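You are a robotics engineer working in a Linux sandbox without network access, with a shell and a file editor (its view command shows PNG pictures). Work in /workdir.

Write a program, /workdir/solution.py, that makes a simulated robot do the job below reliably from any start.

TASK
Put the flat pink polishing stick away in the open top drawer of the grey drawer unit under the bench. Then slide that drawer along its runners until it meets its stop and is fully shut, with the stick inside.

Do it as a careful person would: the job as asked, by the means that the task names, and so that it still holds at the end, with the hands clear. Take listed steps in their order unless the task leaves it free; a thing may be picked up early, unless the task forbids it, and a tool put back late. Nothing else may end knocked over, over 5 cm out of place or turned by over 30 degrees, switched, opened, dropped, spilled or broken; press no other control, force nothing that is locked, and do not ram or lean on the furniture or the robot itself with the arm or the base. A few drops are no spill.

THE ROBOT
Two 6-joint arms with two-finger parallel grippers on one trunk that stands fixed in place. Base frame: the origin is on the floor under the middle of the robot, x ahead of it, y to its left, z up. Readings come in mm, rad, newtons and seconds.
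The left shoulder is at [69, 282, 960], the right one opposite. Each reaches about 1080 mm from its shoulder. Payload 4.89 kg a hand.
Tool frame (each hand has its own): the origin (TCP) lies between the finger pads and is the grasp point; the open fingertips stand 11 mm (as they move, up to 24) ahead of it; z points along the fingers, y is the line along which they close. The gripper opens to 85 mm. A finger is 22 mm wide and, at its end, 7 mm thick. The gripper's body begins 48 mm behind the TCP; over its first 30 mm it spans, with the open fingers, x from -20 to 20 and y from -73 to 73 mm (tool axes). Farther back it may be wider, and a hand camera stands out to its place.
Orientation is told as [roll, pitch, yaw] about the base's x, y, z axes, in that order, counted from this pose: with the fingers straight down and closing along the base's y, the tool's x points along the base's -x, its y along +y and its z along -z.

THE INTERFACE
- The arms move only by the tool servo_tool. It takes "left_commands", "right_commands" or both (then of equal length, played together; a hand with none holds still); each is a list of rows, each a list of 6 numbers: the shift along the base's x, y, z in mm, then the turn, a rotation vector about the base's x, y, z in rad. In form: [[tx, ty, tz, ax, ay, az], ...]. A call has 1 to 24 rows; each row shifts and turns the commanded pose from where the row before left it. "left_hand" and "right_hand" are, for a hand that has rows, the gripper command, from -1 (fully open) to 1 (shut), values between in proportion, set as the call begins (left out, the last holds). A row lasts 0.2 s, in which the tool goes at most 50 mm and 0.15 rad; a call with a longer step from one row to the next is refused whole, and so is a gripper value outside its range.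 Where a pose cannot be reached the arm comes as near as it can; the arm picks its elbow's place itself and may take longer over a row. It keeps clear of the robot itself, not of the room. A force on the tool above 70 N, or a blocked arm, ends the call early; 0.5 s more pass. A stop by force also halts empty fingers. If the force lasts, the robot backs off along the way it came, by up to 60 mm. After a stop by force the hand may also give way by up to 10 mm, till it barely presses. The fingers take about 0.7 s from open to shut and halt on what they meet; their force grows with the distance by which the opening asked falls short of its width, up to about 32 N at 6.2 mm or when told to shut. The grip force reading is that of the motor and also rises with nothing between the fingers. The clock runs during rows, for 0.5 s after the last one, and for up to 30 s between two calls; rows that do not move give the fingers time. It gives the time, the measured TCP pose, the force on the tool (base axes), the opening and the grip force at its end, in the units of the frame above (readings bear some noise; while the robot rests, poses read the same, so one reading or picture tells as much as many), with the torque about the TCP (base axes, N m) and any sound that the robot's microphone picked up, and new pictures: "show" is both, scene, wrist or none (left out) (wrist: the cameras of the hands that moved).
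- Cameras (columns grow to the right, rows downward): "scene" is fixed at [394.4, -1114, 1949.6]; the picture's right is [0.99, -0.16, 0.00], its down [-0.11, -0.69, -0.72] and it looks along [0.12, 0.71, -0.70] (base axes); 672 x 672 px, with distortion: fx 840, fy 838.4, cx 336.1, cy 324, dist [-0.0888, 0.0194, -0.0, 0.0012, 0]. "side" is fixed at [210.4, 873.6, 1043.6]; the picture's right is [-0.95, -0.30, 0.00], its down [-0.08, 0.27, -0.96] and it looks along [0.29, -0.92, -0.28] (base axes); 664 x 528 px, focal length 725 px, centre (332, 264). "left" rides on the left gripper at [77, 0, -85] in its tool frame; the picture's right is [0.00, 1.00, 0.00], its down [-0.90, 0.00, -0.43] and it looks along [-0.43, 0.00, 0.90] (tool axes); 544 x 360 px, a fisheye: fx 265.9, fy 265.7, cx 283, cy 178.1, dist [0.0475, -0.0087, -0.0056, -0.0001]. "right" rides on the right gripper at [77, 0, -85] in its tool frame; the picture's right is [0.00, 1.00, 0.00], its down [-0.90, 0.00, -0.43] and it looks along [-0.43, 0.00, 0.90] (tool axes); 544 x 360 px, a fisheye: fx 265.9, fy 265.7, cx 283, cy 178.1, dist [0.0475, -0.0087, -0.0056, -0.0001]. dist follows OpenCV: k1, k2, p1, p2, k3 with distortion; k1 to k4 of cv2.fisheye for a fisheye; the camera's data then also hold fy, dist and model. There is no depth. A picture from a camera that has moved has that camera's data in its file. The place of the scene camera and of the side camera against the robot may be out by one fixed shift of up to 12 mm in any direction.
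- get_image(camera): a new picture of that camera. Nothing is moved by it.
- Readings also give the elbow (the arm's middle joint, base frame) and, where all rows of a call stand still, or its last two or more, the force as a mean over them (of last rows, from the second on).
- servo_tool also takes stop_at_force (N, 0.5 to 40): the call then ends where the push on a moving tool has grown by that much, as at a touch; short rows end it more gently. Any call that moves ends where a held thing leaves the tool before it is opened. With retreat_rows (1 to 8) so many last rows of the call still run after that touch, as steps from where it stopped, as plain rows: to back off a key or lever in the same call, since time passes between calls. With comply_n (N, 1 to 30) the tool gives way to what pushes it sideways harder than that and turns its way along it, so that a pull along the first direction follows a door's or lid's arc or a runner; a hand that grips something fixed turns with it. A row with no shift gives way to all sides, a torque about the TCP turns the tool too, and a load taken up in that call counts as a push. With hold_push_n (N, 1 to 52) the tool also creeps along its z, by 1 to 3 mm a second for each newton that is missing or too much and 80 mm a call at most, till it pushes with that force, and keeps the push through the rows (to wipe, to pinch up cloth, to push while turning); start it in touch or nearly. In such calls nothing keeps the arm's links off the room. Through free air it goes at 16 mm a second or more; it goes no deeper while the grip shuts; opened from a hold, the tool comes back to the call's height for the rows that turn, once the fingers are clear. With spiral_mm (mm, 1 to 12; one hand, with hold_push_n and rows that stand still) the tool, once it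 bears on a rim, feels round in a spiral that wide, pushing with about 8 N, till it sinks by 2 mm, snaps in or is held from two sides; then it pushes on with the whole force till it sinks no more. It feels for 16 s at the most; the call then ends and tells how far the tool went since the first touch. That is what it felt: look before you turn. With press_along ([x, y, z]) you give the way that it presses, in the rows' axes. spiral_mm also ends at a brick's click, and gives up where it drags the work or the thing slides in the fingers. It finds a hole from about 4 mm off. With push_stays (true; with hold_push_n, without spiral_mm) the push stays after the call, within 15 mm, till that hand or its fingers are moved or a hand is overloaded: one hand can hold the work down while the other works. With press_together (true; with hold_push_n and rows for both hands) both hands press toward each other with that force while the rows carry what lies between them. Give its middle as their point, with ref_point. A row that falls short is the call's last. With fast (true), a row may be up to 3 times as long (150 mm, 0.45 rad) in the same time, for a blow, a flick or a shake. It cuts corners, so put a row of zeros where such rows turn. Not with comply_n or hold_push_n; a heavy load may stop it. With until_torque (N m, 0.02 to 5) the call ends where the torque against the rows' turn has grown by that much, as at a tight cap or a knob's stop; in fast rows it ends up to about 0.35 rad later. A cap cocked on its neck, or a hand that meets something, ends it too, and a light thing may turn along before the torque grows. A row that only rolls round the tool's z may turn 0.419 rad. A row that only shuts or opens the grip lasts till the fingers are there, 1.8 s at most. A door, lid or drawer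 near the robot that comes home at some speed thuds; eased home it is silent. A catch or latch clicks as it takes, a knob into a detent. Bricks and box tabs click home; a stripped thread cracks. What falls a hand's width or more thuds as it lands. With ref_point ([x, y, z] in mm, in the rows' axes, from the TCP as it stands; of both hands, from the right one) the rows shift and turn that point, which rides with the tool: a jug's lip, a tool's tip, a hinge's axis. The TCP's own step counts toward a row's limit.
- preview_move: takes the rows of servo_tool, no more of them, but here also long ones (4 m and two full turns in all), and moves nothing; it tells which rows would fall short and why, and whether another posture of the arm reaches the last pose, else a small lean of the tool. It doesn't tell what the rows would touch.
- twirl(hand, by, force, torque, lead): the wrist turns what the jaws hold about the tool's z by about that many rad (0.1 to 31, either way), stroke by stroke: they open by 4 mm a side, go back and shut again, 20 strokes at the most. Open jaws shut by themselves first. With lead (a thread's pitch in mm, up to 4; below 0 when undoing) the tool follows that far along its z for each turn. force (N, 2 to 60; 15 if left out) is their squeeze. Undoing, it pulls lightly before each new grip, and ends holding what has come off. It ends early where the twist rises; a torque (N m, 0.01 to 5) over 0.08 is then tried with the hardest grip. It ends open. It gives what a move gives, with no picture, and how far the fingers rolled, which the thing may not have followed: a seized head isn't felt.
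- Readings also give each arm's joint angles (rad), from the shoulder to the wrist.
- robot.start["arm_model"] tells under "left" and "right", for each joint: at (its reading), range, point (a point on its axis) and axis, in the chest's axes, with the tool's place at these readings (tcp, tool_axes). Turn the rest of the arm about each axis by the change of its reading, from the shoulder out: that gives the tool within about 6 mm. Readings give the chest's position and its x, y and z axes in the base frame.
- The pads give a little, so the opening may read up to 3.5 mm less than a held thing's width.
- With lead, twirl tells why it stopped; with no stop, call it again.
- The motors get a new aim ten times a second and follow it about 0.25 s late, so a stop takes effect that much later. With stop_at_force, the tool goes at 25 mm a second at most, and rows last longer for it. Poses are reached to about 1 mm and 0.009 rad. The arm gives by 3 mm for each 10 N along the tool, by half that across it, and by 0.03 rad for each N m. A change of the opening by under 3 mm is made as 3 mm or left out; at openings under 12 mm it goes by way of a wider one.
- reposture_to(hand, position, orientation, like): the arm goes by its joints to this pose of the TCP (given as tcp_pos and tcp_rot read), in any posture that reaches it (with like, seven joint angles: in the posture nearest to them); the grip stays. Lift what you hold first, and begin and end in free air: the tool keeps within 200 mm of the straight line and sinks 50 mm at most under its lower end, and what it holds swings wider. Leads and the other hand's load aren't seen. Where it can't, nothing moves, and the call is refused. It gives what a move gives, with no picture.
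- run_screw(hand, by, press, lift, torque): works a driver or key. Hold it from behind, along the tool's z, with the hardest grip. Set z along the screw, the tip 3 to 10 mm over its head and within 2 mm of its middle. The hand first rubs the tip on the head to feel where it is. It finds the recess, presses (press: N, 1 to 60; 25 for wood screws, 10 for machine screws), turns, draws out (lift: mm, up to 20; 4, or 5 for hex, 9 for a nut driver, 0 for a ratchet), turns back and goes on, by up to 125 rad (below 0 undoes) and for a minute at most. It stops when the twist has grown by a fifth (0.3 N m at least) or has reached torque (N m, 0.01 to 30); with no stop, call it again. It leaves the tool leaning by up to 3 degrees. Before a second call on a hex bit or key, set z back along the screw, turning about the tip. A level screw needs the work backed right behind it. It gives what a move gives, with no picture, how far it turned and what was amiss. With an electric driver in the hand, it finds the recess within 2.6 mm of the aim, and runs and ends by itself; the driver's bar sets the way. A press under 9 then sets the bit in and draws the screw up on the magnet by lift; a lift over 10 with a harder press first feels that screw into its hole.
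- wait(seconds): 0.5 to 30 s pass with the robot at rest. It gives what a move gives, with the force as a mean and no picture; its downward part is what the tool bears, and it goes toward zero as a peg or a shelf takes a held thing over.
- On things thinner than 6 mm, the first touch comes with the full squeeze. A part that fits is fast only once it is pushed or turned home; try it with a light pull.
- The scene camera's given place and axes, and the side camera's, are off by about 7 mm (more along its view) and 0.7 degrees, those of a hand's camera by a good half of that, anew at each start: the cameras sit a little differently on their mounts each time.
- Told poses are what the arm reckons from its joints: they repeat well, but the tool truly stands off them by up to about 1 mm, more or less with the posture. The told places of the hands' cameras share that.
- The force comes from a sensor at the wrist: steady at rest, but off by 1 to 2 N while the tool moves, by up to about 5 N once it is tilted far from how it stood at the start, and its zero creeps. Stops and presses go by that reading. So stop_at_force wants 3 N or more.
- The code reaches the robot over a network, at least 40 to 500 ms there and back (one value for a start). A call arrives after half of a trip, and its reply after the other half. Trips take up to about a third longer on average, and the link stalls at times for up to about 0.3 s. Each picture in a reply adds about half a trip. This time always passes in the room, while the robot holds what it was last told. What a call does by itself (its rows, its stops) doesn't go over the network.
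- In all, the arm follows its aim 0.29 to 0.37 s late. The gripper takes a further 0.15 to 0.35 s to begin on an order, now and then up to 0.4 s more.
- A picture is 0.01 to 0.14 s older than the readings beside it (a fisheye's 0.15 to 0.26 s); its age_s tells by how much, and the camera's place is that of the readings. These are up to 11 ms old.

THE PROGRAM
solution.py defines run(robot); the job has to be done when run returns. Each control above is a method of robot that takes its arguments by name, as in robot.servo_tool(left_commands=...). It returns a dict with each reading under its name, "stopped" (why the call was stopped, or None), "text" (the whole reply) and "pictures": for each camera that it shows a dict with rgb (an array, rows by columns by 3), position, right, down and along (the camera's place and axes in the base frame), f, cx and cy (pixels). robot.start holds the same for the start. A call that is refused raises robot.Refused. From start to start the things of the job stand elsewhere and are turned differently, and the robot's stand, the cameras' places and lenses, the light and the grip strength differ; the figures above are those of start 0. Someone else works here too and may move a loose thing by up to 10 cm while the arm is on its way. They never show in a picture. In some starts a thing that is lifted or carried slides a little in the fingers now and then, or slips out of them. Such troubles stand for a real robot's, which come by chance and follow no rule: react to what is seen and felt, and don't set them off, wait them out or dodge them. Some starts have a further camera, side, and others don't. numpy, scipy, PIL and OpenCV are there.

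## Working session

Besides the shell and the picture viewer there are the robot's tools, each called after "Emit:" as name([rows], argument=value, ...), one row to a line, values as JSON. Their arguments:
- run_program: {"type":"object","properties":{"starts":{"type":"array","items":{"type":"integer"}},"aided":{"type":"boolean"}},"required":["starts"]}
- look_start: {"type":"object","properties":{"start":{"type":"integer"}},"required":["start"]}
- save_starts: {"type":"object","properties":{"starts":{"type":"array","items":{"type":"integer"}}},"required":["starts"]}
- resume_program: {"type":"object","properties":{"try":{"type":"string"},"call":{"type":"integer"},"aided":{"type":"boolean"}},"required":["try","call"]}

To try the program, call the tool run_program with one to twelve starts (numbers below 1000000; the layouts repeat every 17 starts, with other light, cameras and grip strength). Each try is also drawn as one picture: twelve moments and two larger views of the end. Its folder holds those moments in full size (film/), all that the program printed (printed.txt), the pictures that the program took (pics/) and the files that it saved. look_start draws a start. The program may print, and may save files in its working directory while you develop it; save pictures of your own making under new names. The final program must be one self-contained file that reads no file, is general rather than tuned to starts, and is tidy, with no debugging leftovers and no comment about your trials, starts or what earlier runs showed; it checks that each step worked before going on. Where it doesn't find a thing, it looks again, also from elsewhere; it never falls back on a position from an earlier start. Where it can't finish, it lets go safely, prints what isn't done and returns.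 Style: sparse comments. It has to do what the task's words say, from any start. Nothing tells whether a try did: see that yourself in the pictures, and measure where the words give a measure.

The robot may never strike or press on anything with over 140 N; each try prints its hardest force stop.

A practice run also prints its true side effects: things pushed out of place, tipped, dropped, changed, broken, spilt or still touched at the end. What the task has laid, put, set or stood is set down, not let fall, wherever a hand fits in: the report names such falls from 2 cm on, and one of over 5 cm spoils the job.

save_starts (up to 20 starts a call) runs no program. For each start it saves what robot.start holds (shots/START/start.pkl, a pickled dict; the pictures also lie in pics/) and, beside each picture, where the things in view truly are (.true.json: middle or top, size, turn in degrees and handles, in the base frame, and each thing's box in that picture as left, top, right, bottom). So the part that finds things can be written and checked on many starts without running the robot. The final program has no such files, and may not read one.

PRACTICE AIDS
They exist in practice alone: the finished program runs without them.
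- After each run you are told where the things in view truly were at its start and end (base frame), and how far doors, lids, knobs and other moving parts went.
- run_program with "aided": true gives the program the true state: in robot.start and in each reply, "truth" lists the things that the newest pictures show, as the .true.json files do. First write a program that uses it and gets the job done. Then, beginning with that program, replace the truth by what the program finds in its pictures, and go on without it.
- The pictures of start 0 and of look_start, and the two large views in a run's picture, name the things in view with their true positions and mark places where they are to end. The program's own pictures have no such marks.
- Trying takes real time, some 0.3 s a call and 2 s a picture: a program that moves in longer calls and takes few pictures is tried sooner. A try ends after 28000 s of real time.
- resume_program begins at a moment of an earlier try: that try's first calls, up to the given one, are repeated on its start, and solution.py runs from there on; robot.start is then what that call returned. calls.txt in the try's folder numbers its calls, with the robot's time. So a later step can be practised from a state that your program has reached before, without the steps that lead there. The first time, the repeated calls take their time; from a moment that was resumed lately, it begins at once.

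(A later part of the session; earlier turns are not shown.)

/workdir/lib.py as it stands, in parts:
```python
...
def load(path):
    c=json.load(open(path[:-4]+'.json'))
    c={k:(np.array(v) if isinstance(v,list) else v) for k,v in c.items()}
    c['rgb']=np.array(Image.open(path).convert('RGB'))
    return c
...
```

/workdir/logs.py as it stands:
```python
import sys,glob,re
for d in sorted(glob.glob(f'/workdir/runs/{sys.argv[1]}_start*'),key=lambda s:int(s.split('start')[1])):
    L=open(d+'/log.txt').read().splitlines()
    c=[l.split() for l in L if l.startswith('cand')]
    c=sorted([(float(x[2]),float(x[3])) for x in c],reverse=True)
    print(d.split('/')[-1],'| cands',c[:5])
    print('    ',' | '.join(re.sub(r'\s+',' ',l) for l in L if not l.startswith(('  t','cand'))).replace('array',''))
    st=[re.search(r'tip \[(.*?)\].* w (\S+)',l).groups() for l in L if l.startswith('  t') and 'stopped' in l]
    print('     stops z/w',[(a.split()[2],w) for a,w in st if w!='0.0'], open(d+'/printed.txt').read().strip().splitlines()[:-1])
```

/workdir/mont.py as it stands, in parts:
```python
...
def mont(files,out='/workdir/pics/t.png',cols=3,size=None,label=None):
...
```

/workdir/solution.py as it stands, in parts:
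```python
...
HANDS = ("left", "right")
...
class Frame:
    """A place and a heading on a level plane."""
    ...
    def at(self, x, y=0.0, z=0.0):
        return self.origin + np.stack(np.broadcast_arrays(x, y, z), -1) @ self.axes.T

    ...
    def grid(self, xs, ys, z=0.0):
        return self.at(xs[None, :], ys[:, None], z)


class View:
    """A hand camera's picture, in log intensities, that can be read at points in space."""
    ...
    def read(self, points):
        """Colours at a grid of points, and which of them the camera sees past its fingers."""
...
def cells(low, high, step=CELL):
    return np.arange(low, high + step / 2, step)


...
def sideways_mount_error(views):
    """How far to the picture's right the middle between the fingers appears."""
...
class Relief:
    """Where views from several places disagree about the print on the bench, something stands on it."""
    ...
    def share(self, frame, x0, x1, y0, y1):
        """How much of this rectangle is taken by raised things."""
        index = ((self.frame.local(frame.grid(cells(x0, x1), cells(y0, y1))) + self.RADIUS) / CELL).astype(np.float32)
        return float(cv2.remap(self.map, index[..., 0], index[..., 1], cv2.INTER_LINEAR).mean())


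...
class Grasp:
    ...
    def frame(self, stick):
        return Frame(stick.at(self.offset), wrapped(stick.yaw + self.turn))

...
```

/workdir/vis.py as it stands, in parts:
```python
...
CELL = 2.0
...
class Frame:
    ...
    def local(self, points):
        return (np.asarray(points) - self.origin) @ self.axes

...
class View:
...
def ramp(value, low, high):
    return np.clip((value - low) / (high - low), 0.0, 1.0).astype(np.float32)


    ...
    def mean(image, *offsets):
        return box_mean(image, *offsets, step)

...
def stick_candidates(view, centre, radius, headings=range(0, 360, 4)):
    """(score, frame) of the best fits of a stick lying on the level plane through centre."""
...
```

Emit:
run_program(starts=[10,11,12,13,14,15,16])

```text
start 10: the program ran to its end; ended at 151 s after 55 calls; force stops 0; side effects: none; picture: runs/008_start10/film.png
truly, at the start (base frame, mm): polishing stick middle [866.0, -25.0, 756.0], turned -137.0 degrees; top drawer unit drawer inside top [763.0, 40.0, 490.0], turned -90.0 degrees; top drawer unit drawer middle [703.0, 40.0, 503.0], slid to 300.0 (shut 0.0, open 455.0); sample box middle [885.0, 220.0, 784.0], turned -90.0 degrees; press ram middle [1030.0, -250.0, 919.0], slid to -0.0 (shut 0.0, open 42.0); press lever middle [1093.0, -297.0, 987.0], turned to -0.0 degrees (shut 0.0, open 105.0); leaf sprig middle [830.0, -587.0, 771.0], turned -100.0 degrees; creased face half middle [917.0, -551.0, 780.0], turned 110.0 degrees; creased face half middle [853.0, -591.0, 780.0], turned -100.0 degrees; unglued toy peach middle [917.0, -551.0, 763.0], turned 110.0 degrees; leaf sprig middle [939.0, -543.0, 771.0], turned 110.0 degrees; unglued toy peach middle [853.0, -591.0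, 763.0], turned -100.0 degrees; kitchen scale tare button middle [1024.0, 155.0, 769.0], slid to -0.0 (shut 0.0, open 2.0)
truly, at the end (base frame, mm): polishing stick middle [988.0, 42.0, 496.0], turned 180.0 degrees; top drawer unit drawer middle [1003.0, 40.0, 503.0], slid to -0.0 (shut 0.0, open 455.0)
truly, parts that move: top drawer unit drawer slides from 0 (shut) to 455 (open) mm: 300 at the start, -0 to 300 on the way, -0 at the end; press ram slides from 0 (shut) to 42 (open) mm: -0 at the start, -0 to -0 on the way, -0 at the end; press lever turns from 0 (shut) to 105 (open) degrees: -0 at the start, -0 to -0 on the way, -0 at the end; kitchen scale tare button slides from 0 (shut) to 2 (open) mm: -0 at the start, -0 to -0 on the way, -0 at the end; ink pad lid turns from 0 (shut) to 180 (open) degrees: 180 at the start, 180 to 180 on the way, 180 at the end; middle drawer unit drawer slides from 0 (shut) to 455 (open) mm: 0 at the start, 0 to 0 on the way, 0 at the end
The stick is in the drawer and the drawer is shut.

start 11: the program ran to its end; ended at 148 s after 54 calls; force stops 0; side effects: none; picture: runs/008_start11/film.png
truly, at the start (base frame, mm): polishing stick middle [865.0, -98.0, 756.0], turned -15.0 degrees; top drawer unit drawer inside top [713.0, 90.0, 490.0], turned -90.0 degrees; top drawer unit drawer middle [653.0, 90.0, 503.0], slid to 300.0 (shut 0.0, open 455.0); sample box middle [835.0, 270.0, 784.0], turned -90.0 degrees; kitchen scale tare button middle [974.0, 205.0, 769.0], slid to -0.0 (shut 0.0, open 2.0)
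truly, at the end (base frame, mm): polishing stick middle [972.0, 89.0, 496.0], turned 0.0 degrees; top drawer unit drawer middle [953.0, 90.0, 503.0], slid to -0.0 (shut 0.0, open 455.0); sample box middle [835.0, 270.0, 784.0], turned -90.0 degrees
truly, parts that move: top drawer unit drawer slides from 0 (shut) to 455 (open) mm: 300 at the start, 0 to 300 on the way, -0 at the end; kitchen scale tare button slides from 0 (shut) to 2 (open) mm: -0 at the start, -0 to -0 on the way, -0 at the end; press ram slides from 0 (shut) to 42 (open) mm: -0 at the start, -0 to -0 on the way, -0 at the end; press lever turns from 0 (shut) to 105 (open) degrees: -0 at the start, -0 to -0 on the way, -0 at the end; ink pad lid turns from 0 (shut) to 180 (open) degrees: 180 at the start, 180 to 180 on the way, 180 at the end; middle drawer unit drawer slides from 0 (shut) to 455 (open) mm: 0 at the start, 0 to 0 on the way, 0 at the end
The stick is in the drawer and the drawer is shut.

start 12: the program ran to its end; ended at 159 s after 53 calls; force stops 0; side effects: none; picture: runs/008_start12/film.png
truly, at the start (base frame, mm): polishing stick middle [785.0, -41.0, 756.0], turned 172.0 degrees; top drawer unit drawer inside top [663.0, 140.0, 490.0], turned -90.0 degrees; top drawer unit drawer middle [603.0, 140.0, 503.0], slid to 300.0 (shut 0.0, open 455.0); sample box middle [785.0, 320.0, 784.0], turned -90.0 degrees; press ram middle [930.0, -150.0, 919.0], slid to -0.0 (shut 0.0, open 42.0); leaf sprig middle [730.0, -487.0, 771.0], turned -100.0 degrees; press lever middle [993.0, -197.0, 987.0], turned to -0.0 degrees (shut 0.0, open 105.0); creased face half middle [753.0, -491.0, 780.0], turned -100.0 degrees; creased face half middle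 [817.0, -451.0, 780.0], turned 110.0 degrees; unglued toy peach middle [753.0, -491.0, 763.0], turned -100.0 degrees; unglued toy peach middle [817.0, -451.0, 763.0], turned 110.0 degrees; leaf sprig middle [839.0, -443.0, 771.0], turned 110.0 degrees; shallow steel tray middle [778.0, -512.0, 765.0], turned -95.0 degrees; cardboard liner middle [778.0, -512.0, 753.0], turned -95.0 degrees
truly, at the end (base frame, mm): polishing stick middle [908.0, 138.0, 496.0], turned 180.0 degrees; top drawer unit drawer middle [903.0, 140.0, 503.0], slid to -0.0 (shut 0.0, open 455.0); sample box middle [785.0, 320.0, 784.0], turned -90.0 degrees
truly, parts that move: top drawer unit drawer slides from 0 (shut) to 455 (open) mm: 300 at the start, -0 to 300 on the way, -0 at the end; press ram slides from 0 (shut) to 42 (open) mm: -0 at the start, -0 to -0 on the way, -0 at the end; press lever turns from 0 (shut) to 105 (open) degrees: -0 at the start, -0 to -0 on the way, -0 at the end; kitchen scale tare button slides from 0 (shut) to 2 (open) mm: -0 at the start, -0 to -0 on the way, -0 at the end; ink pad lid turns from 0 (shut) to 180 (open) degrees: 180 at the start, 180 to 180 on the way, 180 at the end; middle drawer unit drawer slides from 0 (shut) to 455 (open) mm: 0 at the start, 0 to 0 on the way, 0 at the end
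The stick is in the drawer and the drawer is shut.

start 13: the program ran to its end; ended at 175 s after 53 calls; force stops 0; side effects: none; picture: runs/008_start13/film.png
truly, at the start (base frame, mm): polishing stick middle [852.0, 61.0, 756.0], turned 105.0 degrees; top drawer unit drawer inside top [763.0, 140.0, 490.0], turned -90.0 degrees; top drawer unit drawer middle [703.0, 140.0, 503.0], slid to 300.0 (shut 0.0, open 455.0); sample box middle [885.0, 320.0, 784.0], turned -90.0 degrees; press ram middle [1030.0, -150.0, 919.0], slid to -0.0 (shut 0.0, open 42.0); press lever middle [1093.0, -197.0, 987.0], turned to -0.0 degrees (shut 0.0, open 105.0)
truly, at the end (base frame, mm): polishing stick middle [1007.0, 133.0, 496.0], turned -180.0 degrees; top drawer unit drawer middle [1003.0, 140.0, 503.0], slid to -0.0 (shut 0.0, open 455.0)
truly, parts that move: top drawer unit drawer slides from 0 (shut) to 455 (open) mm: 300 at the start, -0 to 300 on the way, -0 at the end; press ram slides from 0 (shut) to 42 (open) mm: -0 at the start, -0 to -0 on the way, -0 at the end; press lever turns from 0 (shut) to 105 (open) degrees: -0 at the start, -0 to -0 on the way, -0 at the end; kitchen scale tare button slides from 0 (shut) to 2 (open) mm: -0 at the start, -0 to -0 on the way, -0 at the end; ink pad lid turns from 0 (shut) to 180 (open) degrees: 180 at the start, 180 to 180 on the way, 180 at the end; middle drawer unit drawer slides from 0 (shut) to 455 (open) mm: 0 at the start, 0 to 0 on the way, 0 at the end
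The stick is in the drawer and the drawer is shut.

start 14: the program ran to its end; ended at 163 s after 55 calls; force stops 0; side effects: none; picture: runs/008_start14/film.png
truly, at the start (base frame, mm): polishing stick middle [808.0, -213.0, 756.0], turned 20.0 degrees; top drawer unit drawer inside top [713.0, 90.0, 490.0], turned -90.0 degrees; top drawer unit drawer middle [653.0, 90.0, 503.0], slid to 300.0 (shut 0.0, open 455.0); sample box middle [835.0, 270.0, 784.0], turned -90.0 degrees; press ram middle [980.0, -200.0, 919.0], slid to -0.0 (shut 0.0, open 42.0); leaf sprig middle [780.0, -537.0, 771.0], turned -100.0 degrees; creased face half middle [803.0, -541.0, 780.0], turned -100.0 degrees; creased face half middle [867.0, -501.0, 780.0], turned 110.0 degrees; unglued toy peach middle [803.0, -541.0, 763.0], turned -100.0 degrees; unglued toy peach middle [867.0, -501.0, 763.0], turned 110.0 degrees; leaf sprig middle [889.0, -493.0, 771.0], turned 110.0 degrees; press lever middle [1043.0, -247.0, 987.0], turned to -0.0 degrees (shut 0.0, open 105.0); shallow steel tray middle [828.0, -562.0, 765.0], turned -95.0 degrees; cardboard liner middle [828.0, -562.0, 753.0], turned -95.0 degrees; toy peach middle [769.0, -606.0, 771.0], turned -110.0 degrees; creased face half middle [829.0, -613.0, 780.0], turned -30.0 degrees
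truly, at the end (base frame, mm): polishing stick middle [937.0, 86.0, 496.0], turned 0.0 degrees; top drawer unit drawer middle [953.0, 90.0, 503.0], slid to -0.0 (shut 0.0, open 455.0); sample box middle [835.0, 270.0, 784.0], turned -90.0 degrees
truly, parts that move: top drawer unit drawer slides from 0 (shut) to 455 (open) mm: 300 at the start, 0 to 300 on the way, -0 at the end; press ram slides from 0 (shut) to 42 (open) mm: -0 at the start, -0 to -0 on the way, -0 at the end; press lever turns from 0 (shut) to 105 (open) degrees: -0 at the start, -0 to -0 on the way, -0 at the end; kitchen scale tare button slides from 0 (shut) to 2 (open) mm: -0 at the start, -0 to -0 on the way, -0 at the end; ink pad lid turns from 0 (shut) to 180 (open) degrees: 180 at the start, 180 to 180 on the way, 180 at the end; middle drawer unit drawer slides from 0 (shut) to 455 (open) mm: 0 at the start, 0 to 0 on the way, 0 at the end
The stick is in the drawer and the drawer is shut.

start 15: the program ran to its end; ended at 150 s after 55 calls; force stops 0; side effects: none; picture: runs/008_start15/film.png
truly, at the start (base frame, mm): polishing stick middle [836.0, -32.0, 756.0], turned 81.0 degrees; top drawer unit drawer inside top [763.0, 90.0, 490.0], turned -90.0 degrees; top drawer unit drawer middle [703.0, 90.0, 503.0], slid to 300.0 (shut 0.0, open 455.0); sample box middle [885.0, 270.0, 784.0], turned -90.0 degrees; kitchen scale tare button middle [1024.0, 205.0, 769.0], slid to -0.0 (shut 0.0, open 2.0)
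truly, at the end (base frame, mm): polishing stick middle [991.0, 94.0, 496.0], turned 0.0 degrees; top drawer unit drawer middle [1003.0, 90.0, 503.0], slid to -0.0 (shut 0.0, open 455.0)
truly, parts that move: top drawer unit drawer slides from 0 (shut) to 455 (open) mm: 300 at the start, -0 to 300 on the way, -0 at the end; kitchen scale tare button slides from 0 (shut) to 2 (open) mm: -0 at the start, -0 to -0 on the way, -0 at the end; press ram slides from 0 (shut) to 42 (open) mm: -0 at the start, -0 to -0 on the way, -0 at the end; press lever turns from 0 (shut) to 105 (open) degrees: -0 at the start, -0 to -0 on the way, -0 at the end; ink pad lid turns from 0 (shut) to 180 (open) degrees: 180 at the start, 180 to 180 on the way, 180 at the end; middle drawer unit drawer slides from 0 (shut) to 455 (open) mm: 0 at the start, 0 to 0 on the way, 0 at the end
The stick is in the drawer and the drawer is shut.

start 16: the program ran to its end; ended at 329 s after 116 calls; force stops 0; side effects: none; picture: runs/008_start16/film.png
truly, at the start (base frame, mm): polishing stick middle [891.0, -168.0, 756.0], turned -85.0 degrees; top drawer unit drawer inside top [763.0, 90.0, 490.0], turned -90.0 degrees; top drawer unit drawer middle [703.0, 90.0, 503.0], slid to 300.0 (shut 0.0, open 455.0); sample box middle [885.0, 270.0, 784.0], turned -90.0 degrees; press ram middle [1030.0, -200.0, 919.0], slid to -0.0 (shut 0.0, open 42.0); leaf sprig middle [830.0, -537.0, 771.0], turned -100.0 degrees; creased face half middle [853.0, -541.0, 780.0], turned -100.0 degrees; creased face half middle [917.0, -501.0, 780.0], turned 110.0 degrees; unglued toy peach middle [853.0, -541.0, 763.0], turned -100.0 degrees; unglued toy peach middle [917.0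, -501.0, 763.0], turned 110.0 degrees; leaf sprig middle [939.0, -493.0, 771.0], turned 110.0 degrees; press lever middle [1093.0, -247.0, 987.0], turned to -0.0 degrees (shut 0.0, open 105.0); shallow steel tray middle [878.0, -562.0, 765.0], turned -95.0 degrees; cardboard liner middle [878.0, -562.0, 753.0], turned -95.0 degrees; toy peach middle [819.0, -606.0, 771.0], turned -110.0 degrees; kitchen scale tare button middle [1024.0, 205.0, 769.0], slid to -0.0 (shut 0.0, open 2.0)
truly, at the end (base frame, mm): polishing stick middle [1017.0, 82.0, 496.0], turned 0.0 degrees; top drawer unit drawer middle [1003.0, 90.0, 503.0], slid to -0.0 (shut 0.0, open 455.0)
truly, parts that move: top drawer unit drawer slides from 0 (shut) to 455 (open) mm: 300 at the start, 0 to 300 on the way, -0 at the end; press ram slides from 0 (shut) to 42 (open) mm: -0 at the start, -0 to -0 on the way, -0 at the end; press lever turns from 0 (shut) to 105 (open) degrees: -0 at the start, -0 to -0 on the way, -0 at the end; kitchen scale tare button slides from 0 (shut) to 2 (open) mm: -0 at the start, -0 to -0 on the way, -0 at the end; ink pad lid turns from 0 (shut) to 180 (open) degrees: 180 at the start, 180 to 180 on the way, 180 at the end; middle drawer unit drawer slides from 0 (shut) to 455 (open) mm: 0 at the start, 0 to 0 on the way, 0 at the end
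Looking again: a finger came down on something.
Looking again: a move was stopped in row 11 (right hand): the force on the tool changed by as much as was asked; the commanded pose now lies on the row's line, as far along as the tool got.
Looking again: a finger came down on something.
The stick is in the drawer and the drawer is shut.
```

```bash
cd /workdir && cp solution.py v1.py; python logs.py 008; grep -n -B6 -A3 'stopped' runs/008_start16/log.txt | cut -c1-140 | head -70
```

```text
008_start10 | cands [(0.82, 0.3), (0.67, 0.22), (0.65, 0.28), (0.65, 0.26), (0.57, 0.24)]
     drawer [500.65 41.7 750. ] 0.0 236.0 | grasp right [44. 24.] -20.0 3.24 | hover [0.88] | hover [859.1 -31.3 750. ] 226.0 | in drawer [(0.7, ([679., 40., 490.]), 180)] | push 12 17.0 | push 22 16.9
     stops z/w [('755.3', '42.2'), ('499.', '25.3')] []
008_start11 | cands [(0.91, 0.52), (0.82, 0.52), (0.79, 0.52), (0.39, 0.04), (0.28, 0.07)]
     drawer [456.5 88.85 750. ] 0.0 244.0 | grasp right [-16. 12.] -30.0 3.64 | hover [0.79] | hover [860.4 -96.5 750. ] 346.0 | in drawer [(0.41, ([660., 91., 490.]), 0)] | push 12 3.1 | push 22 3.1
     stops z/w [('753.4', '42.2'), ('496.1', '25.6')] []
008_start12 | cands [(0.66, 0.47), (0.51, 0.47), (0.29, 0.0), (0.22, 0.12), (0.21, 0.01)]
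     drawer [402.4 137.6 750. ] 0.0 244.0 | grasp right [-8. 12.] 30.0 3.09 | hover [0.94] | hover [784.8 -43.4 750. ] 174.0 | in drawer [(0.52, ([606., 136., 490.]), 180)] | push 12 7.3 | push 22 7.3
     stops z/w [('753.3', '42.4'), ('496.', '24.4')] []
008_start13 | cands [(0.91, 0.42), (0.75, 0.41), (0.73, 0.3), (0.72, 0.41), (0.69, 0.25)]
     drawer [501.7 132.8 750. ] 0.0 246.0 | grasp left [-76. 12.] 20.0 4.2 | hover [0.86] | hover [850.2 62.9 750. ] 106.5 | in drawer [(0.6, ([700., 130., 490.]), 176)] | push 12 5.9 | push 22 5.8
     stops z/w [('753.3', '42.0'), ('497.3', '24.4')] []
008_start14 | cands [(0.59, 0.48), (0.58, 0.48), (0.56, 0.48), (0.37, 0.15), (0.3, 0.0)]
     drawer [450.4 86.75 750. ] 0.0 248.0 | grasp right [20. 12.] -10.0 2.42 | hover [0.58] | hover [ 804.8 -214.6 750. ] 23.0 | hover [0.58] | hover [ 805.4 -216.5 750. ] 20.5 | in drawer [(0.71, ([630., 89., 490.]), 0)] | push 12 5.6 | push 22 5.6
     stops z/w [('753.8', '42.2'), ('497.3', '25.3')] []
008_start15 | cands [(0.92, 0.27), (0.9, 0.3), (0.75, 0.28), (0.46, 0.26), (0.43, 0.26)]
     drawer [497.4 93.9 750. ] 0.0 244.0 | grasp right [80. 18.] 0.0 2.79 | hover [0.74] | hover [836.3 -36.1 750. ] 81.0 | hover [0.71] | hover [836.5 -36.1 750. ] 81.0 | in drawer [(0.71, ([685., 96., 490.]), 0)] | push 12 12.4 | push 22 12.3
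     stops z/w [('754.4', '42.4'), ('497.', '25.3')] []
008_start16 | cands [(0.8, 0.32), (0.79, 0.25), (0.79, 0.19), (0.72, 0.25), (0.64, 0.28)]
     drawer [497.25 81.8 750. ] 0.0 234.0 | grasp right [-84. 12.] -30.0 4.88 | hover [0.72] | hover [ 889.7 -165.6 750. ] 275.5 | grasp right [-88. 12.] 0.0 5.76 | hover [0.74] | hover [ 889.6 -165.8 750. ] 274.5 | grasp right [-84. 12.] -20.0 7.23 | hover [0.71] | hover [ 890.2 -165.7 750. ] 276.5 | hover [0.75] | hover [ 889.4 -165.5 750. ] 275.0 | grasp right [-88. 12.] -40.0 7.65 | hover [0.73] | hover [ 889.8 -166. 750. ] 275.0 | hover [0.67] | hover [ 889.4 -165.6 750. ] 275.0 | in drawer [(0.44, ([711., 80., 490.]), 0)] | push 12 22.7 | push 22 22.8
     stops z/w [('763.3', '41.7'), ('768.8', '42.5'), ('765.6', '42.1'), ('753.4', '41.7'), ('496.', '25.7')] ['Looking again: a finger came down on something.', "Looking again: a move was stopped in row 11 (right hand): the force on the tool changed by as much as was asked; the commanded pose now lies on the row's line, as far along as the tool got.", 'Looking again: a finger came down on something.']
22-  t38.7 right tip [ 835.5 -140.8  911.8] rot [  0. -12. -84.] F [-0.4, 0.0, -1.4] w 42.1 grip None
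23-  t43.1 right tip [ 884.8 -140.5  841.8] rot [  0. -12. -84.] F [0.3, 0.8, -1.2] w 42.1 6 None
24-hover [0.72]
25-hover [ 889.7 -165.6  750. ] 275.5
26-  t47.6 right tip [ 885.5 -126.7  795.9] rot [  0. -12. -84.] F [-0.6, -0.2, -0.9] w 42.1 5 None
27-  t50.8 right tip [ 886.7 -133.2  766.2] rot [ -0. -12. -85.] F [0.3, -0.7, -1.5] w 42.1 4 None
28:  t52.7 right tip [ 886.2 -134.2  763.3] rot [ -0. -12. -85.] F [-0.9, -0.8, -0.9] w 41.7 4 stopped in row 5 (right hand): the force on t
29-  t54.3 right tip [ 885.9 -126.4  796.1] rot [  0. -12. -84.] F [0.3, -0.5, -1.7] w 42.1 None None
30-  t56.0 right tip [ 884.5 -141.2  841.7] rot [  0. -12. -84.] F [0.0, 0.5, -0.3] w 42.1 None None
31-  t58.2 right tip [ 835.2 -140.9  911.7] rot [  0. -12. -84.] F [0.0, 0.4, -0.9] w 42.1 None None
--
49-  t88.4 right tip [ 836.9 -148.4  912.6] rot [ -0. -12. -88.] F [-0.4, 0.5, -1.1] w 85.0 None None
50-  t90.1 right tip [ 836.8 -148.7  912.6] rot [ -0. -12. -88.] F [-0.2, -0.2, -1.3] w 42.5 grip None
51-  t94.7 right tip [ 886.7 -148.8  842.8] rot [  0. -12. -88.] F [-0.5, 0.2, -0.4] w 42.5 6 None
52-hover [0.74]
53-hover [ 889.6 -165.8  750. ] 274.5
54-  t99.2 right tip [ 889.3 -157.4  795.9] rot [ -0. -12. -85.] F [0.5, -0.6, -0.2] w 42.5 5 None
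55:  t102.7 right tip [ 889.4 -161.9  768.8] rot [ -0. -12. -85.] F [0.2, 0.1, -1.0] w 42.5 4 stopped in row 11 (right hand): the force on t
56-  t104.1 right tip [ 889.5 -157.3  795.2] rot [ -0. -12. -85.] F [0.9, -0.2, -1.2] w 42.5 None None
57-  t105.9 right tip [ 886.3 -148.8  843.6] rot [  0. -12. -88.] F [0.5, 0.3, -1.5] w 42.5 None None
58-  t108.0 right tip [ 837.3 -148.9  912.8] rot [ -0. -12. -88.] F [1.1, -0.1, -1.7] w 42.5 None None
--
80-hover [ 890.2 -165.7  750. ] 276.5
81-  t150.0 right tip [ 887.3 -139.3  842.5] rot [ -0. -12. -83.] F [-0.4, -0.4, -0.2] w 42.5 6 None
82-hover [0.75]
83-hover [ 889.4 -165.5  750. ] 275.0
84-  t154.5 right tip [ 887.2 -136.1  796.6] rot [ -0. -12. -85.] F [0.4, -0.1, -0.8] w 42.5 5 None
85-  t157.7 right tip [ 887.  -142.6  766. ] rot [ -0. -12. -85.] F [0.7, 0.1, -0.7] w 42.5 4 None
86:  t159.1 right tip [ 886.9 -142.9  765.6] rot [ -0. -12. -85.] F [-1.0, 0.0, -0.7] w 42.1 4 stopped in row 3 (right hand): the force on t
87-  t160.7 right tip [ 887.6 -135.6  796.9] rot [ -0. -12. -85.] F [0.0, -0.2, -2.1] w 42.5 None None
88-  t162.5 right tip [ 887.5 -139.7  842.4] rot [  0. -12. -84.] F [-0.1, -0.1, -0.7] w 42.5 None None
89-  t163.7 right tip [ 883.  -144.3  843.6] rot [  0. -12. -84.] F [0.6, -0.1, -0.9] w 42.5 None None
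--
113-hover [ 889.8 -166.   750. ] 275.0
114-  t206.4 right tip [ 886.6 -132.9  843. ] rot [ -0. -12. -85.] F [0.0, 0.5, -1.1] w 41.7 6 None
115-hover [0.67]
116-hover [ 889.4 -165.6  750. ] 275.0
117-  t211.0 right tip [ 885.  -117.2  796.3] rot [  0. -12. -85.] F [-0.5, -0.3, -1.2] w 41.7 5 None
118-  t214.2 right tip [ 886.5 -122.5  765.1] rot [  0. -12. -85.] F [0.3, 0.1, -0.5] w 41.7 4 None
119:  t217.4 right tip [ 886.5 -125.   753.4] rot [  0. -12. -85.] F [0.2, 0.4, 0.9] w 41.7 4 stopped in row 12 (right hand): the force on t
120-  t218.5 right tip [ 886.4 -125.1  755.8] rot [  0. -12. -85.] F [-0.4, 0.2, -1.1] w 41.7 None None
121-  t220.1 right tip [ 886.5 -125.1  755.8] rot [  0. -12. -85.] F [-0.2, 0.0, -0.7] w 25.7 grip None
122-  t222.7 right tip [ 886.  -124.8  840.7] rot [  0. -12. -85.] F [0.7, -0.7, -1.9] w 25.7 None None
--
124-  t227.9 right tip [791.3  82.2 838.1] rot [ -0. -12.   0.] F [0.7, -0.2, -0.5] w 25.7 None None
125-  t230.9 right tip [601.7  81.7 837.9] rot [ -0. -12.   0.] F [1.1, -0.6, -0.9] w 25.7 None None
126-  t234.0 right tip [601.9  81.8 647. ] rot [  0. -12.  -0.] F [1.4, 0.4, -0.5] w 25.7 None None
127-  t237.9 right tip [647.1  81.8 601.2] rot [  0. -12.  -0.] F [0.6, 0.3, -0.1] w 25.7 6 None
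128-  t241.3 right tip [671.   81.5 548.8] rot [ -0. -12.  -0.] F [0.8, -0.7, -0.7] w 25.7 6 None
129-  t244.4 right tip [671.1  81.8 508.3] rot [ -0. -12.  -0.] F [0.2, -0.1, -0.6] w 25.7 4 None
130:  t247.5 right tip [671.2  81.9 496. ] rot [  0. -12.  -0.] F [0.7, 0.2, 0.8] w 25.7 4 stopped in row 11 (right hand): the force on the 
131-  t249.1 right tip [671.2  81.9 496. ] rot [ -0. -12.  -0.] F [0.6, 0.3, -0.5] w 50.3 grip None
132-  t250.8 right tip [671.1  81.6 525.7] rot [ -0. -12.  -0.] F [0.7, -0.2, -1.6] w 50.3 None None
133-  t252.2 right tip [670.8  81.5 548.9] rot [ -0. -12.  -0.] F [1.1, 0.2, -0.7] w 50.3 None None
--
144-  t282.0 right tip [487.   82.  547.4] rot [  0. -10.   0.] F [-0.1, 0.8, -1.0] w 0.0 4 None
145-  t286.8 right tip [564.5  82.2 545.5] rot [  0. -25.  -0.] F [-4.0, 1.2, -1.2] w 0.0 30 None
146-  t291.8 right tip [646.6  82.1 548.8] rot [ -0. -40.   0.] F [-4.5, -0.4, 0.2] w 0.0 30 None
147-  t296.9 right tip [727.1  82.3 548.7] rot [ -0. -40.  -0.] F [-3.2, -0.7, -0.9] w 0.0 30 None
148-  t302.7 right tip [756.1  82.3 548.9] rot [ -0. -40.  -0.] F [-4.0, 0.4, -1.9] w 0.0 12 None
149-  t308.5 right tip [785.9  82.1 550.2] rot [ -0. -41.  -0.] F [0.7, 0.1, -0.1] w 0.0 12 None
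150:  t311.0 right tip [790.   82.1 549.8] rot [ -0. -40.  -0.] F [0.1, 0.9, -1.1] w 0.0 12 stopped in row 8 (right hand): the force on the 
151-push 12 22.7
152:  t313.3 right tip [790.   81.9 549.7] rot [ -0. -40.  -0.] F [-0.6, 0.6, -0.3] w 0.0 22 stopped in row 8 (right hand): the force on the
153-push 22 22.8
154-  t315.3 right tip [727.4  82.9 548.9] rot [ -0. -40.  -0.] F [0.5, 0.6, 0.1] w 0.0 None None
155-  t317.5 right tip [646.2  81.6 549. ] rot [  0. -40.   0.] F [0.9, -0.5, -0.3] w 0.0 None None
```

View /workdir/runs/008_start16/film.png

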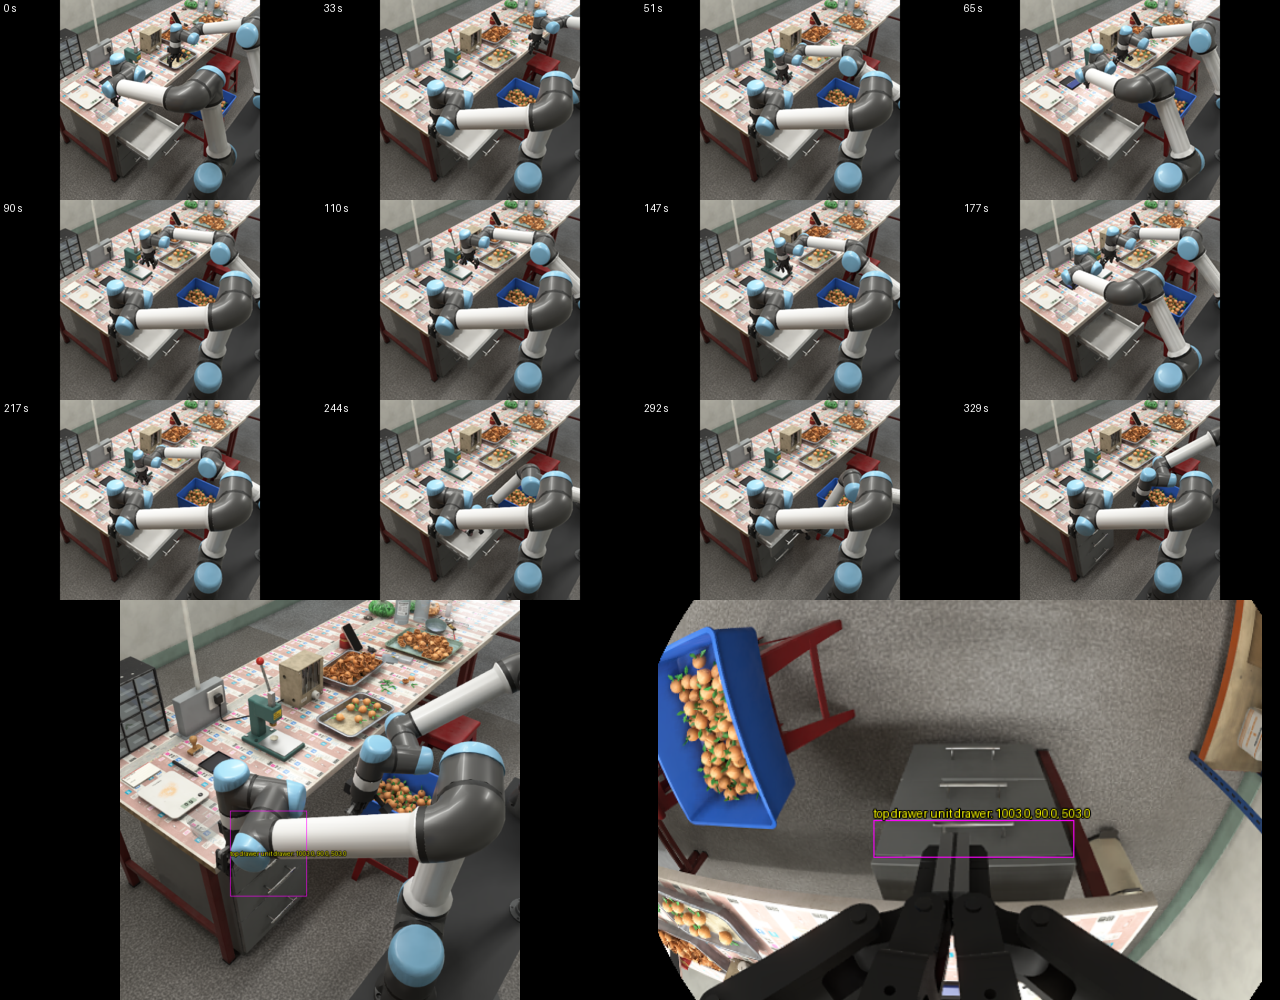

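```bash
cd /workdir && cat > rd.py <<'EOF'
import glob,re,sys
from lib import load
import solution as S
from solution import *
TRUE={0:(911,-82,-149),1:(784,-141,-84),2:(744,-141,156),3:(892,-37,123),4:(952,-18,-140),5:(788,275,72),6:(687,157,112),7:(770,-230,-132),8:(908,6,-93),9:(895,51,58),10:(866,-25,-137),11:(865,-98,-15),12:(785,-41,172),13:(852,61,105),14:(808,-213,20),15:(836,-32,81),16:(891,-168,-85)}
H={0:(412,90),1:(462,40),2:(412,140),3:(412,90),4:(462,90),5:(462,140),6:(362,90),7:(412,90),8:(462,140),9:(412,90),10:(462,40),11:(412,90),12:(362,140),13:(462,140),14:(412,90),15:(462,90),16:(462,90)}
def runs(pat='00[678]'): return sorted(glob.glob(f'/workdir/runs/{pat}_start*'),key=lambda s:int(s.split('start')[1]))
def num(d): return int(d.split('start')[1])
def pics(d,h): return sorted(glob.glob(f'{d}/pics/*_{h}.png'))
def survey(d):
    V={h:[View(load(f),85) for f in pics(d,h)[2:5]] for h in HANDS}
    for h in HANDS:
        e=sideways_mount_error(V[h])
        for v in V[h]: v.position-=e*v.axes[0]
    hx,hy=H[num(d)%17]
    return V,Frame([hx+283,hy,750])
EOF
cat > t1.py <<'EOF'
from rd import *; from mont import mont
d='runs/008_start16'; V,B=survey(d); print(pics(d,'right'))
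st=Frame([889.7,-165.6,750],np.radians(275.5))
r=Relief(V['right'],st.origin,B); sp=cells(-190,190)
ims=[]
for v in V['right']:
    col,seen=v.read(r.frame.grid(sp,sp)); ims.append((np.clip(np.exp(col)-12,0,255)*seen[...,None]).astype(np.uint8))
ims.append(np.dstack([r.map*255]*3).astype(np.uint8))
ims=[cv2.resize(i[45:-45,45:-45],None,fx=4,fy=4,interpolation=cv2.INTER_NEAREST) for i in ims]
hv=View(load(pics(d,'right')[5]),42)
for z in (0,18):
    col,seen=hv.read(r.frame.grid(cells(-100,100,.5),cells(-100,100,.5),z)); ims.append((np.clip(np.exp(col)-12,0,255)).astype(np.uint8))
mont(ims,cols=3)
for off in cells(-50,30,10):
    f=Frame(st.at(off),st.yaw); print(off,[round(r.share(f,-22,16,*s),2) for s in ((22,36),(-36,-22))])
EOF
python t1.py
```

```text
['runs/008_start16/pics/000_right.png', 'runs/008_start16/pics/002_right.png', 'runs/008_start16/pics/005_right.png', 'runs/008_start16/pics/007_right.png', 'runs/008_start16/pics/010_right.png', 'runs/008_start16/pics/018_right.png', 'runs/008_start16/pics/031_right.png', 'runs/008_start16/pics/033_right.png', 'runs/008_start16/pics/036_right.png', 'runs/008_start16/pics/044_right.png', 'runs/008_start16/pics/055_right.png', 'runs/008_start16/pics/058_right.png', 'runs/008_start16/pics/060_right.png', 'runs/008_start16/pics/068_right.png', 'runs/008_start16/pics/070_right.png', 'runs/008_start16/pics/082_right.png', 'runs/008_start16/pics/084_right.png', 'runs/008_start16/pics/087_right.png', 'runs/008_start16/pics/095_right.png', 'runs/008_start16/pics/097_right.png', 'runs/008_start16/pics/119_right.png']
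-50.0 [0.03, 0.01]
-40.0 [0.03, 0.06]
-30.0 [0.05, 0.11]
-20.0 [0.05, 0.16]
-10.0 [0.18, 0.19]
0.0 [0.38, 0.24]
10.0 [0.55, 0.2]
20.0 [0.78, 0.16]
30.0 [0.76, 0.11]
```

View /workdir/pics/t.png

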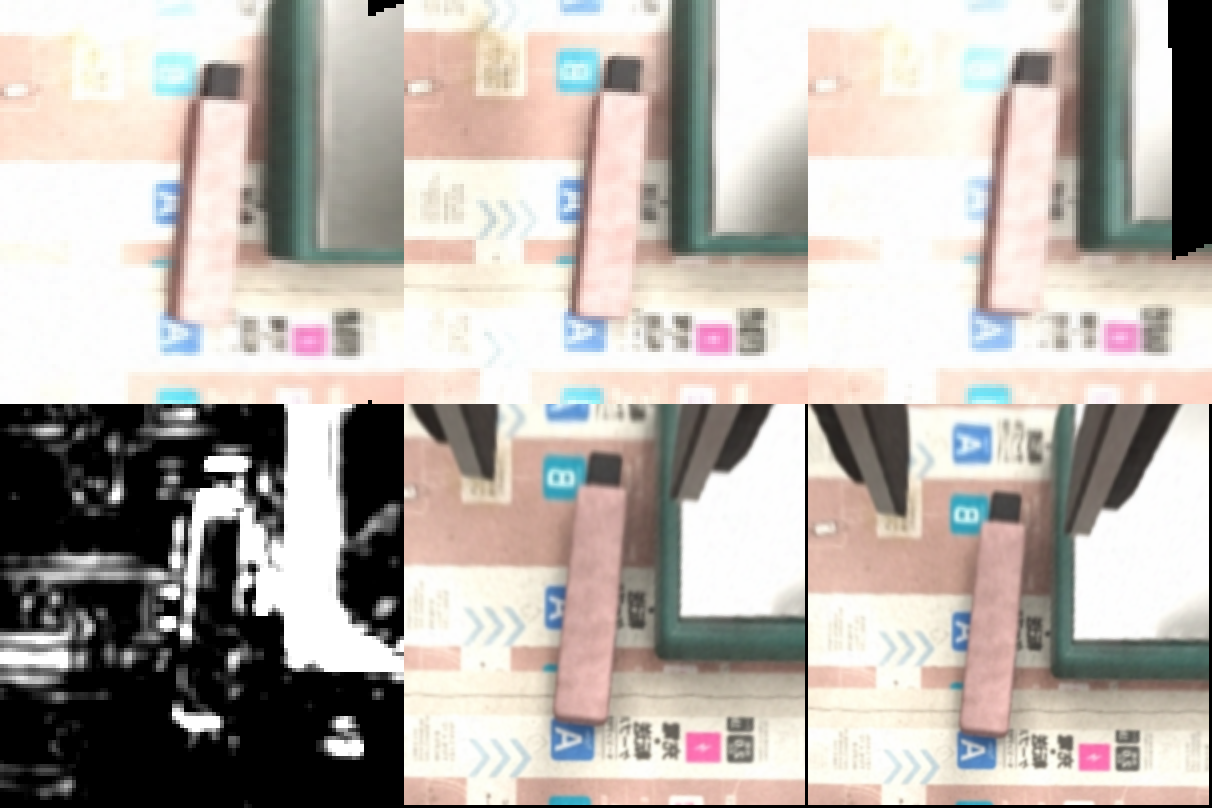

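```bash
cd /workdir && cat > t2.py <<'EOF'
from rd import *; from mont import mont
import pickle,os
class Relief2:
    RADIUS=190.
    def __init__(self, views, centre, bench):
        self.frame, self.bench = Frame(centre), bench
        span = cells(-self.RADIUS, self.RADIUS)
        points = self.frame.grid(span, span)
        self.views, self.shifts, self.ceilings = views, [np.zeros(3)]*len(views), [np.inf]*len(views)
        # common exposure
        reads=[v.read(points) for v in views]
        on=bench.local(points)[...,0]>12
        common=np.all([s for _,s in reads],0)&on
        gains=np.array([np.percentile(c[...,1][common],25) for c,_ in reads]) if common.sum()>300 else np.zeros(len(views))
        self.ceilings=5.56+gains-gains.max()
        fine=[np.tanh(d/0.05) for d,_ in self.details(points)]
        self.shifts=[np.r_[np.clip(cv2.phaseCorrelate(fine[0].copy(),f.copy())[0],-4,4)*CELL,0] for f in fine]
        self.raw=cv2.blur(self.mismatch(points),(3,3))
        dark=[]
        for v,sh in zip(views,self.shifts):
            c,s=v.read(points+sh); l=c.mean(-1)
            dark.append(np.where(s&on,ramp(np.percentile(l[s],80)-l,.5,.8),np.nan))
        dark=np.nan_to_num(np.fmin.reduce(dark))
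        self.dark=cv2.morphologyEx(dark,cv2.MORPH_OPEN,np.ones((5,5)))
        self.map=ramp(self.raw,.005,.02)
    def details(self,points):
        on=self.bench.local(points)[...,0]>12
        for view,shift,ceiling in zip(self.views,self.shifts,self.ceilings):
            colours,seen=view.read(points+shift)
            grey=np.minimum(colours,ceiling).mean(-1).astype(np.float32)
            mask=(cv2.erode(seen.astype(np.uint8),np.ones((7,7)))>0)&on
            yield (cv2.GaussianBlur(grey,(0,0),.6)-cv2.GaussianBlur(grey,(0,0),2.5))*mask,mask
    def mismatch(self,points):
        total,count=0.,1e-3
        for (a,sa),(b,sb) in itertools.permutations(self.details(points),2):
            low,high=((b+bound(b,np.ones((3,3))))/2 for bound in (cv2.erode,cv2.dilate))
            total=total+(sa&sb)*np.maximum(np.abs(a-np.clip(a,low,high))-.15*np.abs(a),0)
            count=count+(sa&sb)
        return (total/count).astype(np.float32)
    def standing(self,st):
        m=[self.mismatch(st.grid(cells(-76,40),cells(-26,26),z))[4:-4,4:-4].mean() for z in (0,12)]
        return m[0]/(m[0]+m[1]+1e-6),m[0]
def one(d):
    V,B=survey(d); n=num(d); t=TRUE[n%17]; out=[]; img=None; best=0
    cf=d+'/cands.pkl'
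    if not os.path.exists(cf):
        pickle.dump([(h,s,f.origin,f.yaw) for h in HANDS for v in V[h] for s,f in stick_candidates(v,B.at(120,90 if h=='left' else -190),240)[:3]],open(cf,'wb'))
    for h,s,o,y in pickle.load(open(cf,'rb')):
        if s<.25: continue
        f=Frame(o,y); ok=np.hypot(*(o[:2]-t[:2]))<20
        r=Relief2(V[h],o,B); a,m=r.standing(f); out.append((ok,round(s,2),round(float(a),2),round(float(m)*1000,1),h[0]))
        if ok and s>best:
            best=s; sp=cells(-190,190); col,seen=V[h][2].read(r.frame.grid(sp,sp))
            rgb=(np.clip(np.exp(col)-12,0,255)*seen[...,None]).astype(np.uint8)
            img=np.hstack([rgb,(np.dstack([r.map,r.map,np.maximum(r.map,r.dark)])*255).astype(np.uint8)])
    return n,out,img
if __name__=='__main__':
    from multiprocessing import Pool
    cv2.setNumThreads(1)
    R=Pool(2).map(one,runs())
    for n,o,_ in R: print(n,'T',[x[1:] for x in o if x[0]],'\n    F',[x[1:] for x in o if not x[0]])
    mont([r[2] for r in R],cols=4,label=[r[0] for r in R])
EOF
time python t2.py
```

```text
0 T [(0.47, 0.71, 18.6, 'r'), (0.84, 0.73, 20.7, 'r'), (0.72, 0.7, 18.2, 'r')] 
    F [(0.27, 0.44, 4.1, 'l'), (0.3, 0.16, 1.2, 'r'), (0.29, 0.68, 16.7, 'r')]
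1 T [(0.82, 0.48, 13.1, 'r'), (0.93, 0.51, 13.8, 'r'), (0.59, 0.48, 13.1, 'r')] 
    F [(0.35, 0.35, 3.1, 'l'), (0.3, 0.18, 1.1, 'l'), (0.29, 0.31, 4.5, 'r')]
2 T [(0.52, 0.61, 19.6, 'r'), (0.51, 0.62, 19.9, 'r')] 
    F [(0.4, 0.34, 3.4, 'l'), (0.27, 0.13, 1.1, 'l'), (0.33, 0.06, 0.4, 'r'), (0.3, 0.2, 2.8, 'r')]
3 T [(0.65, 0.59, 13.3, 'l'), (0.74, 0.59, 13.3, 'l'), (0.35, 0.59, 13.3, 'l'), (0.85, 0.36, 6.4, 'r'), (0.82, 0.4, 6.5, 'r'), (0.8, 0.46, 7.5, 'r')] 
    F [(0.41, 0.45, 3.2, 'l'), (0.25, 0.16, 1.1, 'l'), (0.33, 0.21, 2.7, 'r'), (0.38, 0.06, 0.4, 'r'), (0.28, 0.23, 3.3, 'r')]
4 T [(0.42, 0.53, 5.1, 'l'), (0.82, 0.42, 10.6, 'r'), (0.32, 0.53, 12.8, 'r'), (0.76, 0.44, 10.9, 'r')] 
    F [(0.26, 0.41, 4.3, 'l'), (0.26, 0.27, 4.4, 'r'), (0.29, 0.48, 12.0, 'r')]
5 T [(0.64, 0.54, 16.5, 'l'), (0.68, 0.54, 16.5, 'l'), (0.35, 0.55, 16.5, 'l')] 
    F [(0.3, 0.25, 2.4, 'l'), (0.26, 0.38, 5.0, 'r'), (0.3, 0.38, 5.2, 'r')]
6 T [(0.69, 0.45, 13.3, 'l'), (0.72, 0.48, 14.9, 'l'), (0.72, 0.46, 13.5, 'l')] 
    F [(0.41, 0.34, 3.7, 'l'), (0.26, 0.05, 0.6, 'l'), (0.32, 0.19, 2.7, 'r'), (0.33, 0.15, 1.2, 'r'), (0.27, 0.21, 3.2, 'r')]
7 T [(0.7, 0.45, 9.1, 'r'), (0.7, 0.48, 8.6, 'r')] 
    F [(0.26, 0.24, 2.2, 'l'), (0.26, 0.07, 0.7, 'l'), (0.28, 0.25, 1.0, 'r')]
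8 T [(0.37, 0.39, 7.1, 'l'), (0.45, 0.46, 8.5, 'l'), (0.59, 0.54, 7.6, 'r'), (0.82, 0.54, 7.6, 'r'), (0.44, 0.5, 6.9, 'r')] 
    F [(0.35, 0.24, 2.2, 'l'), (0.25, 0.09, 0.9, 'l'), (0.25, 0.32, 4.1, 'r'), (0.3, 0.07, 0.3, 'r'), (0.26, 0.35, 4.6, 'r')]
9 T [(0.68, 0.64, 8.6, 'l'), (0.26, 0.5, 10.6, 'r'), (0.6, 0.49, 9.7, 'r'), (0.44, 0.5, 10.8, 'r')] 
    F [(0.27, 0.14, 1.4, 'l'), (0.28, 0.22, 2.9, 'r'), (0.27, 0.25, 3.6, 'r')]
10 T [(0.53, 0.66, 12.1, 'l'), (0.63, 0.59, 11.3, 'l'), (0.56, 0.47, 9.8, 'l'), (0.66, 0.56, 9.5, 'r'), (0.82, 0.58, 9.6, 'r'), (0.68, 0.59, 9.4, 'r')] 
    F [(0.51, 0.47, 5.9, 'l'), (0.28, 0.38, 5.0, 'r'), (0.27, 0.37, 2.4, 'r')]
11 T [(0.76, 0.49, 14.5, 'r'), (0.89, 0.49, 14.2, 'r'), (0.83, 0.49, 14.2, 'r')] 
    F [(0.36, 0.35, 3.7, 'l'), (0.26, 0.06, 0.6, 'l'), (0.31, 0.27, 3.8, 'r'), (0.26, 0.13, 0.6, 'r')]
12 T [(0.66, 0.5, 12.6, 'r'), (0.51, 0.46, 11.7, 'r')] 
    F [(0.27, 0.1, 1.3, 'l')]
13 T [(0.73, 0.44, 10.3, 'l'), (0.9, 0.45, 9.9, 'l'), (0.74, 0.44, 10.3, 'l'), (0.66, 0.34, 7.4, 'r'), (0.69, 0.4, 9.1, 'r'), (0.7, 0.41, 8.6, 'r')] 
    F [(0.39, 0.39, 3.4, 'l'), (0.31, 0.37, 3.9, 'l'), (0.41, 0.12, 1.5, 'r'), (0.36, 0.16, 2.2, 'r'), (0.37, 0.08, 0.7, 'r'), (0.35, 0.09, 1.0, 'r'), (0.44, 0.1, 1.3, 'r')]
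14 T [(0.58, 0.58, 15.1, 'r'), (0.58, 0.58, 15.1, 'r'), (0.56, 0.57, 14.6, 'r')] 
    F [(0.38, 0.51, 6.5, 'l'), (0.28, 0.1, 0.8, 'l'), (0.32, 0.08, 0.5, 'r')]
15 T [(0.44, 0.69, 7.9, 'l'), (0.89, 0.73, 9.3, 'l'), (0.46, 0.7, 8.6, 'l'), (0.93, 0.38, 8.6, 'r'), (0.74, 0.39, 8.6, 'r')] 
    F [(0.25, 0.25, 2.5, 'l'), (0.32, 0.36, 1.6, 'r'), (0.25, 0.37, 4.6, 'r')]
16 T [(0.39, 0.45, 8.3, 'r'), (0.74, 0.45, 8.3, 'r'), (0.35, 0.48, 8.6, 'r')] 
    F [(0.25, 0.26, 3.2, 'r')]
real	1m5.208s
user	2m3.543s
sys	0m0.291s
```

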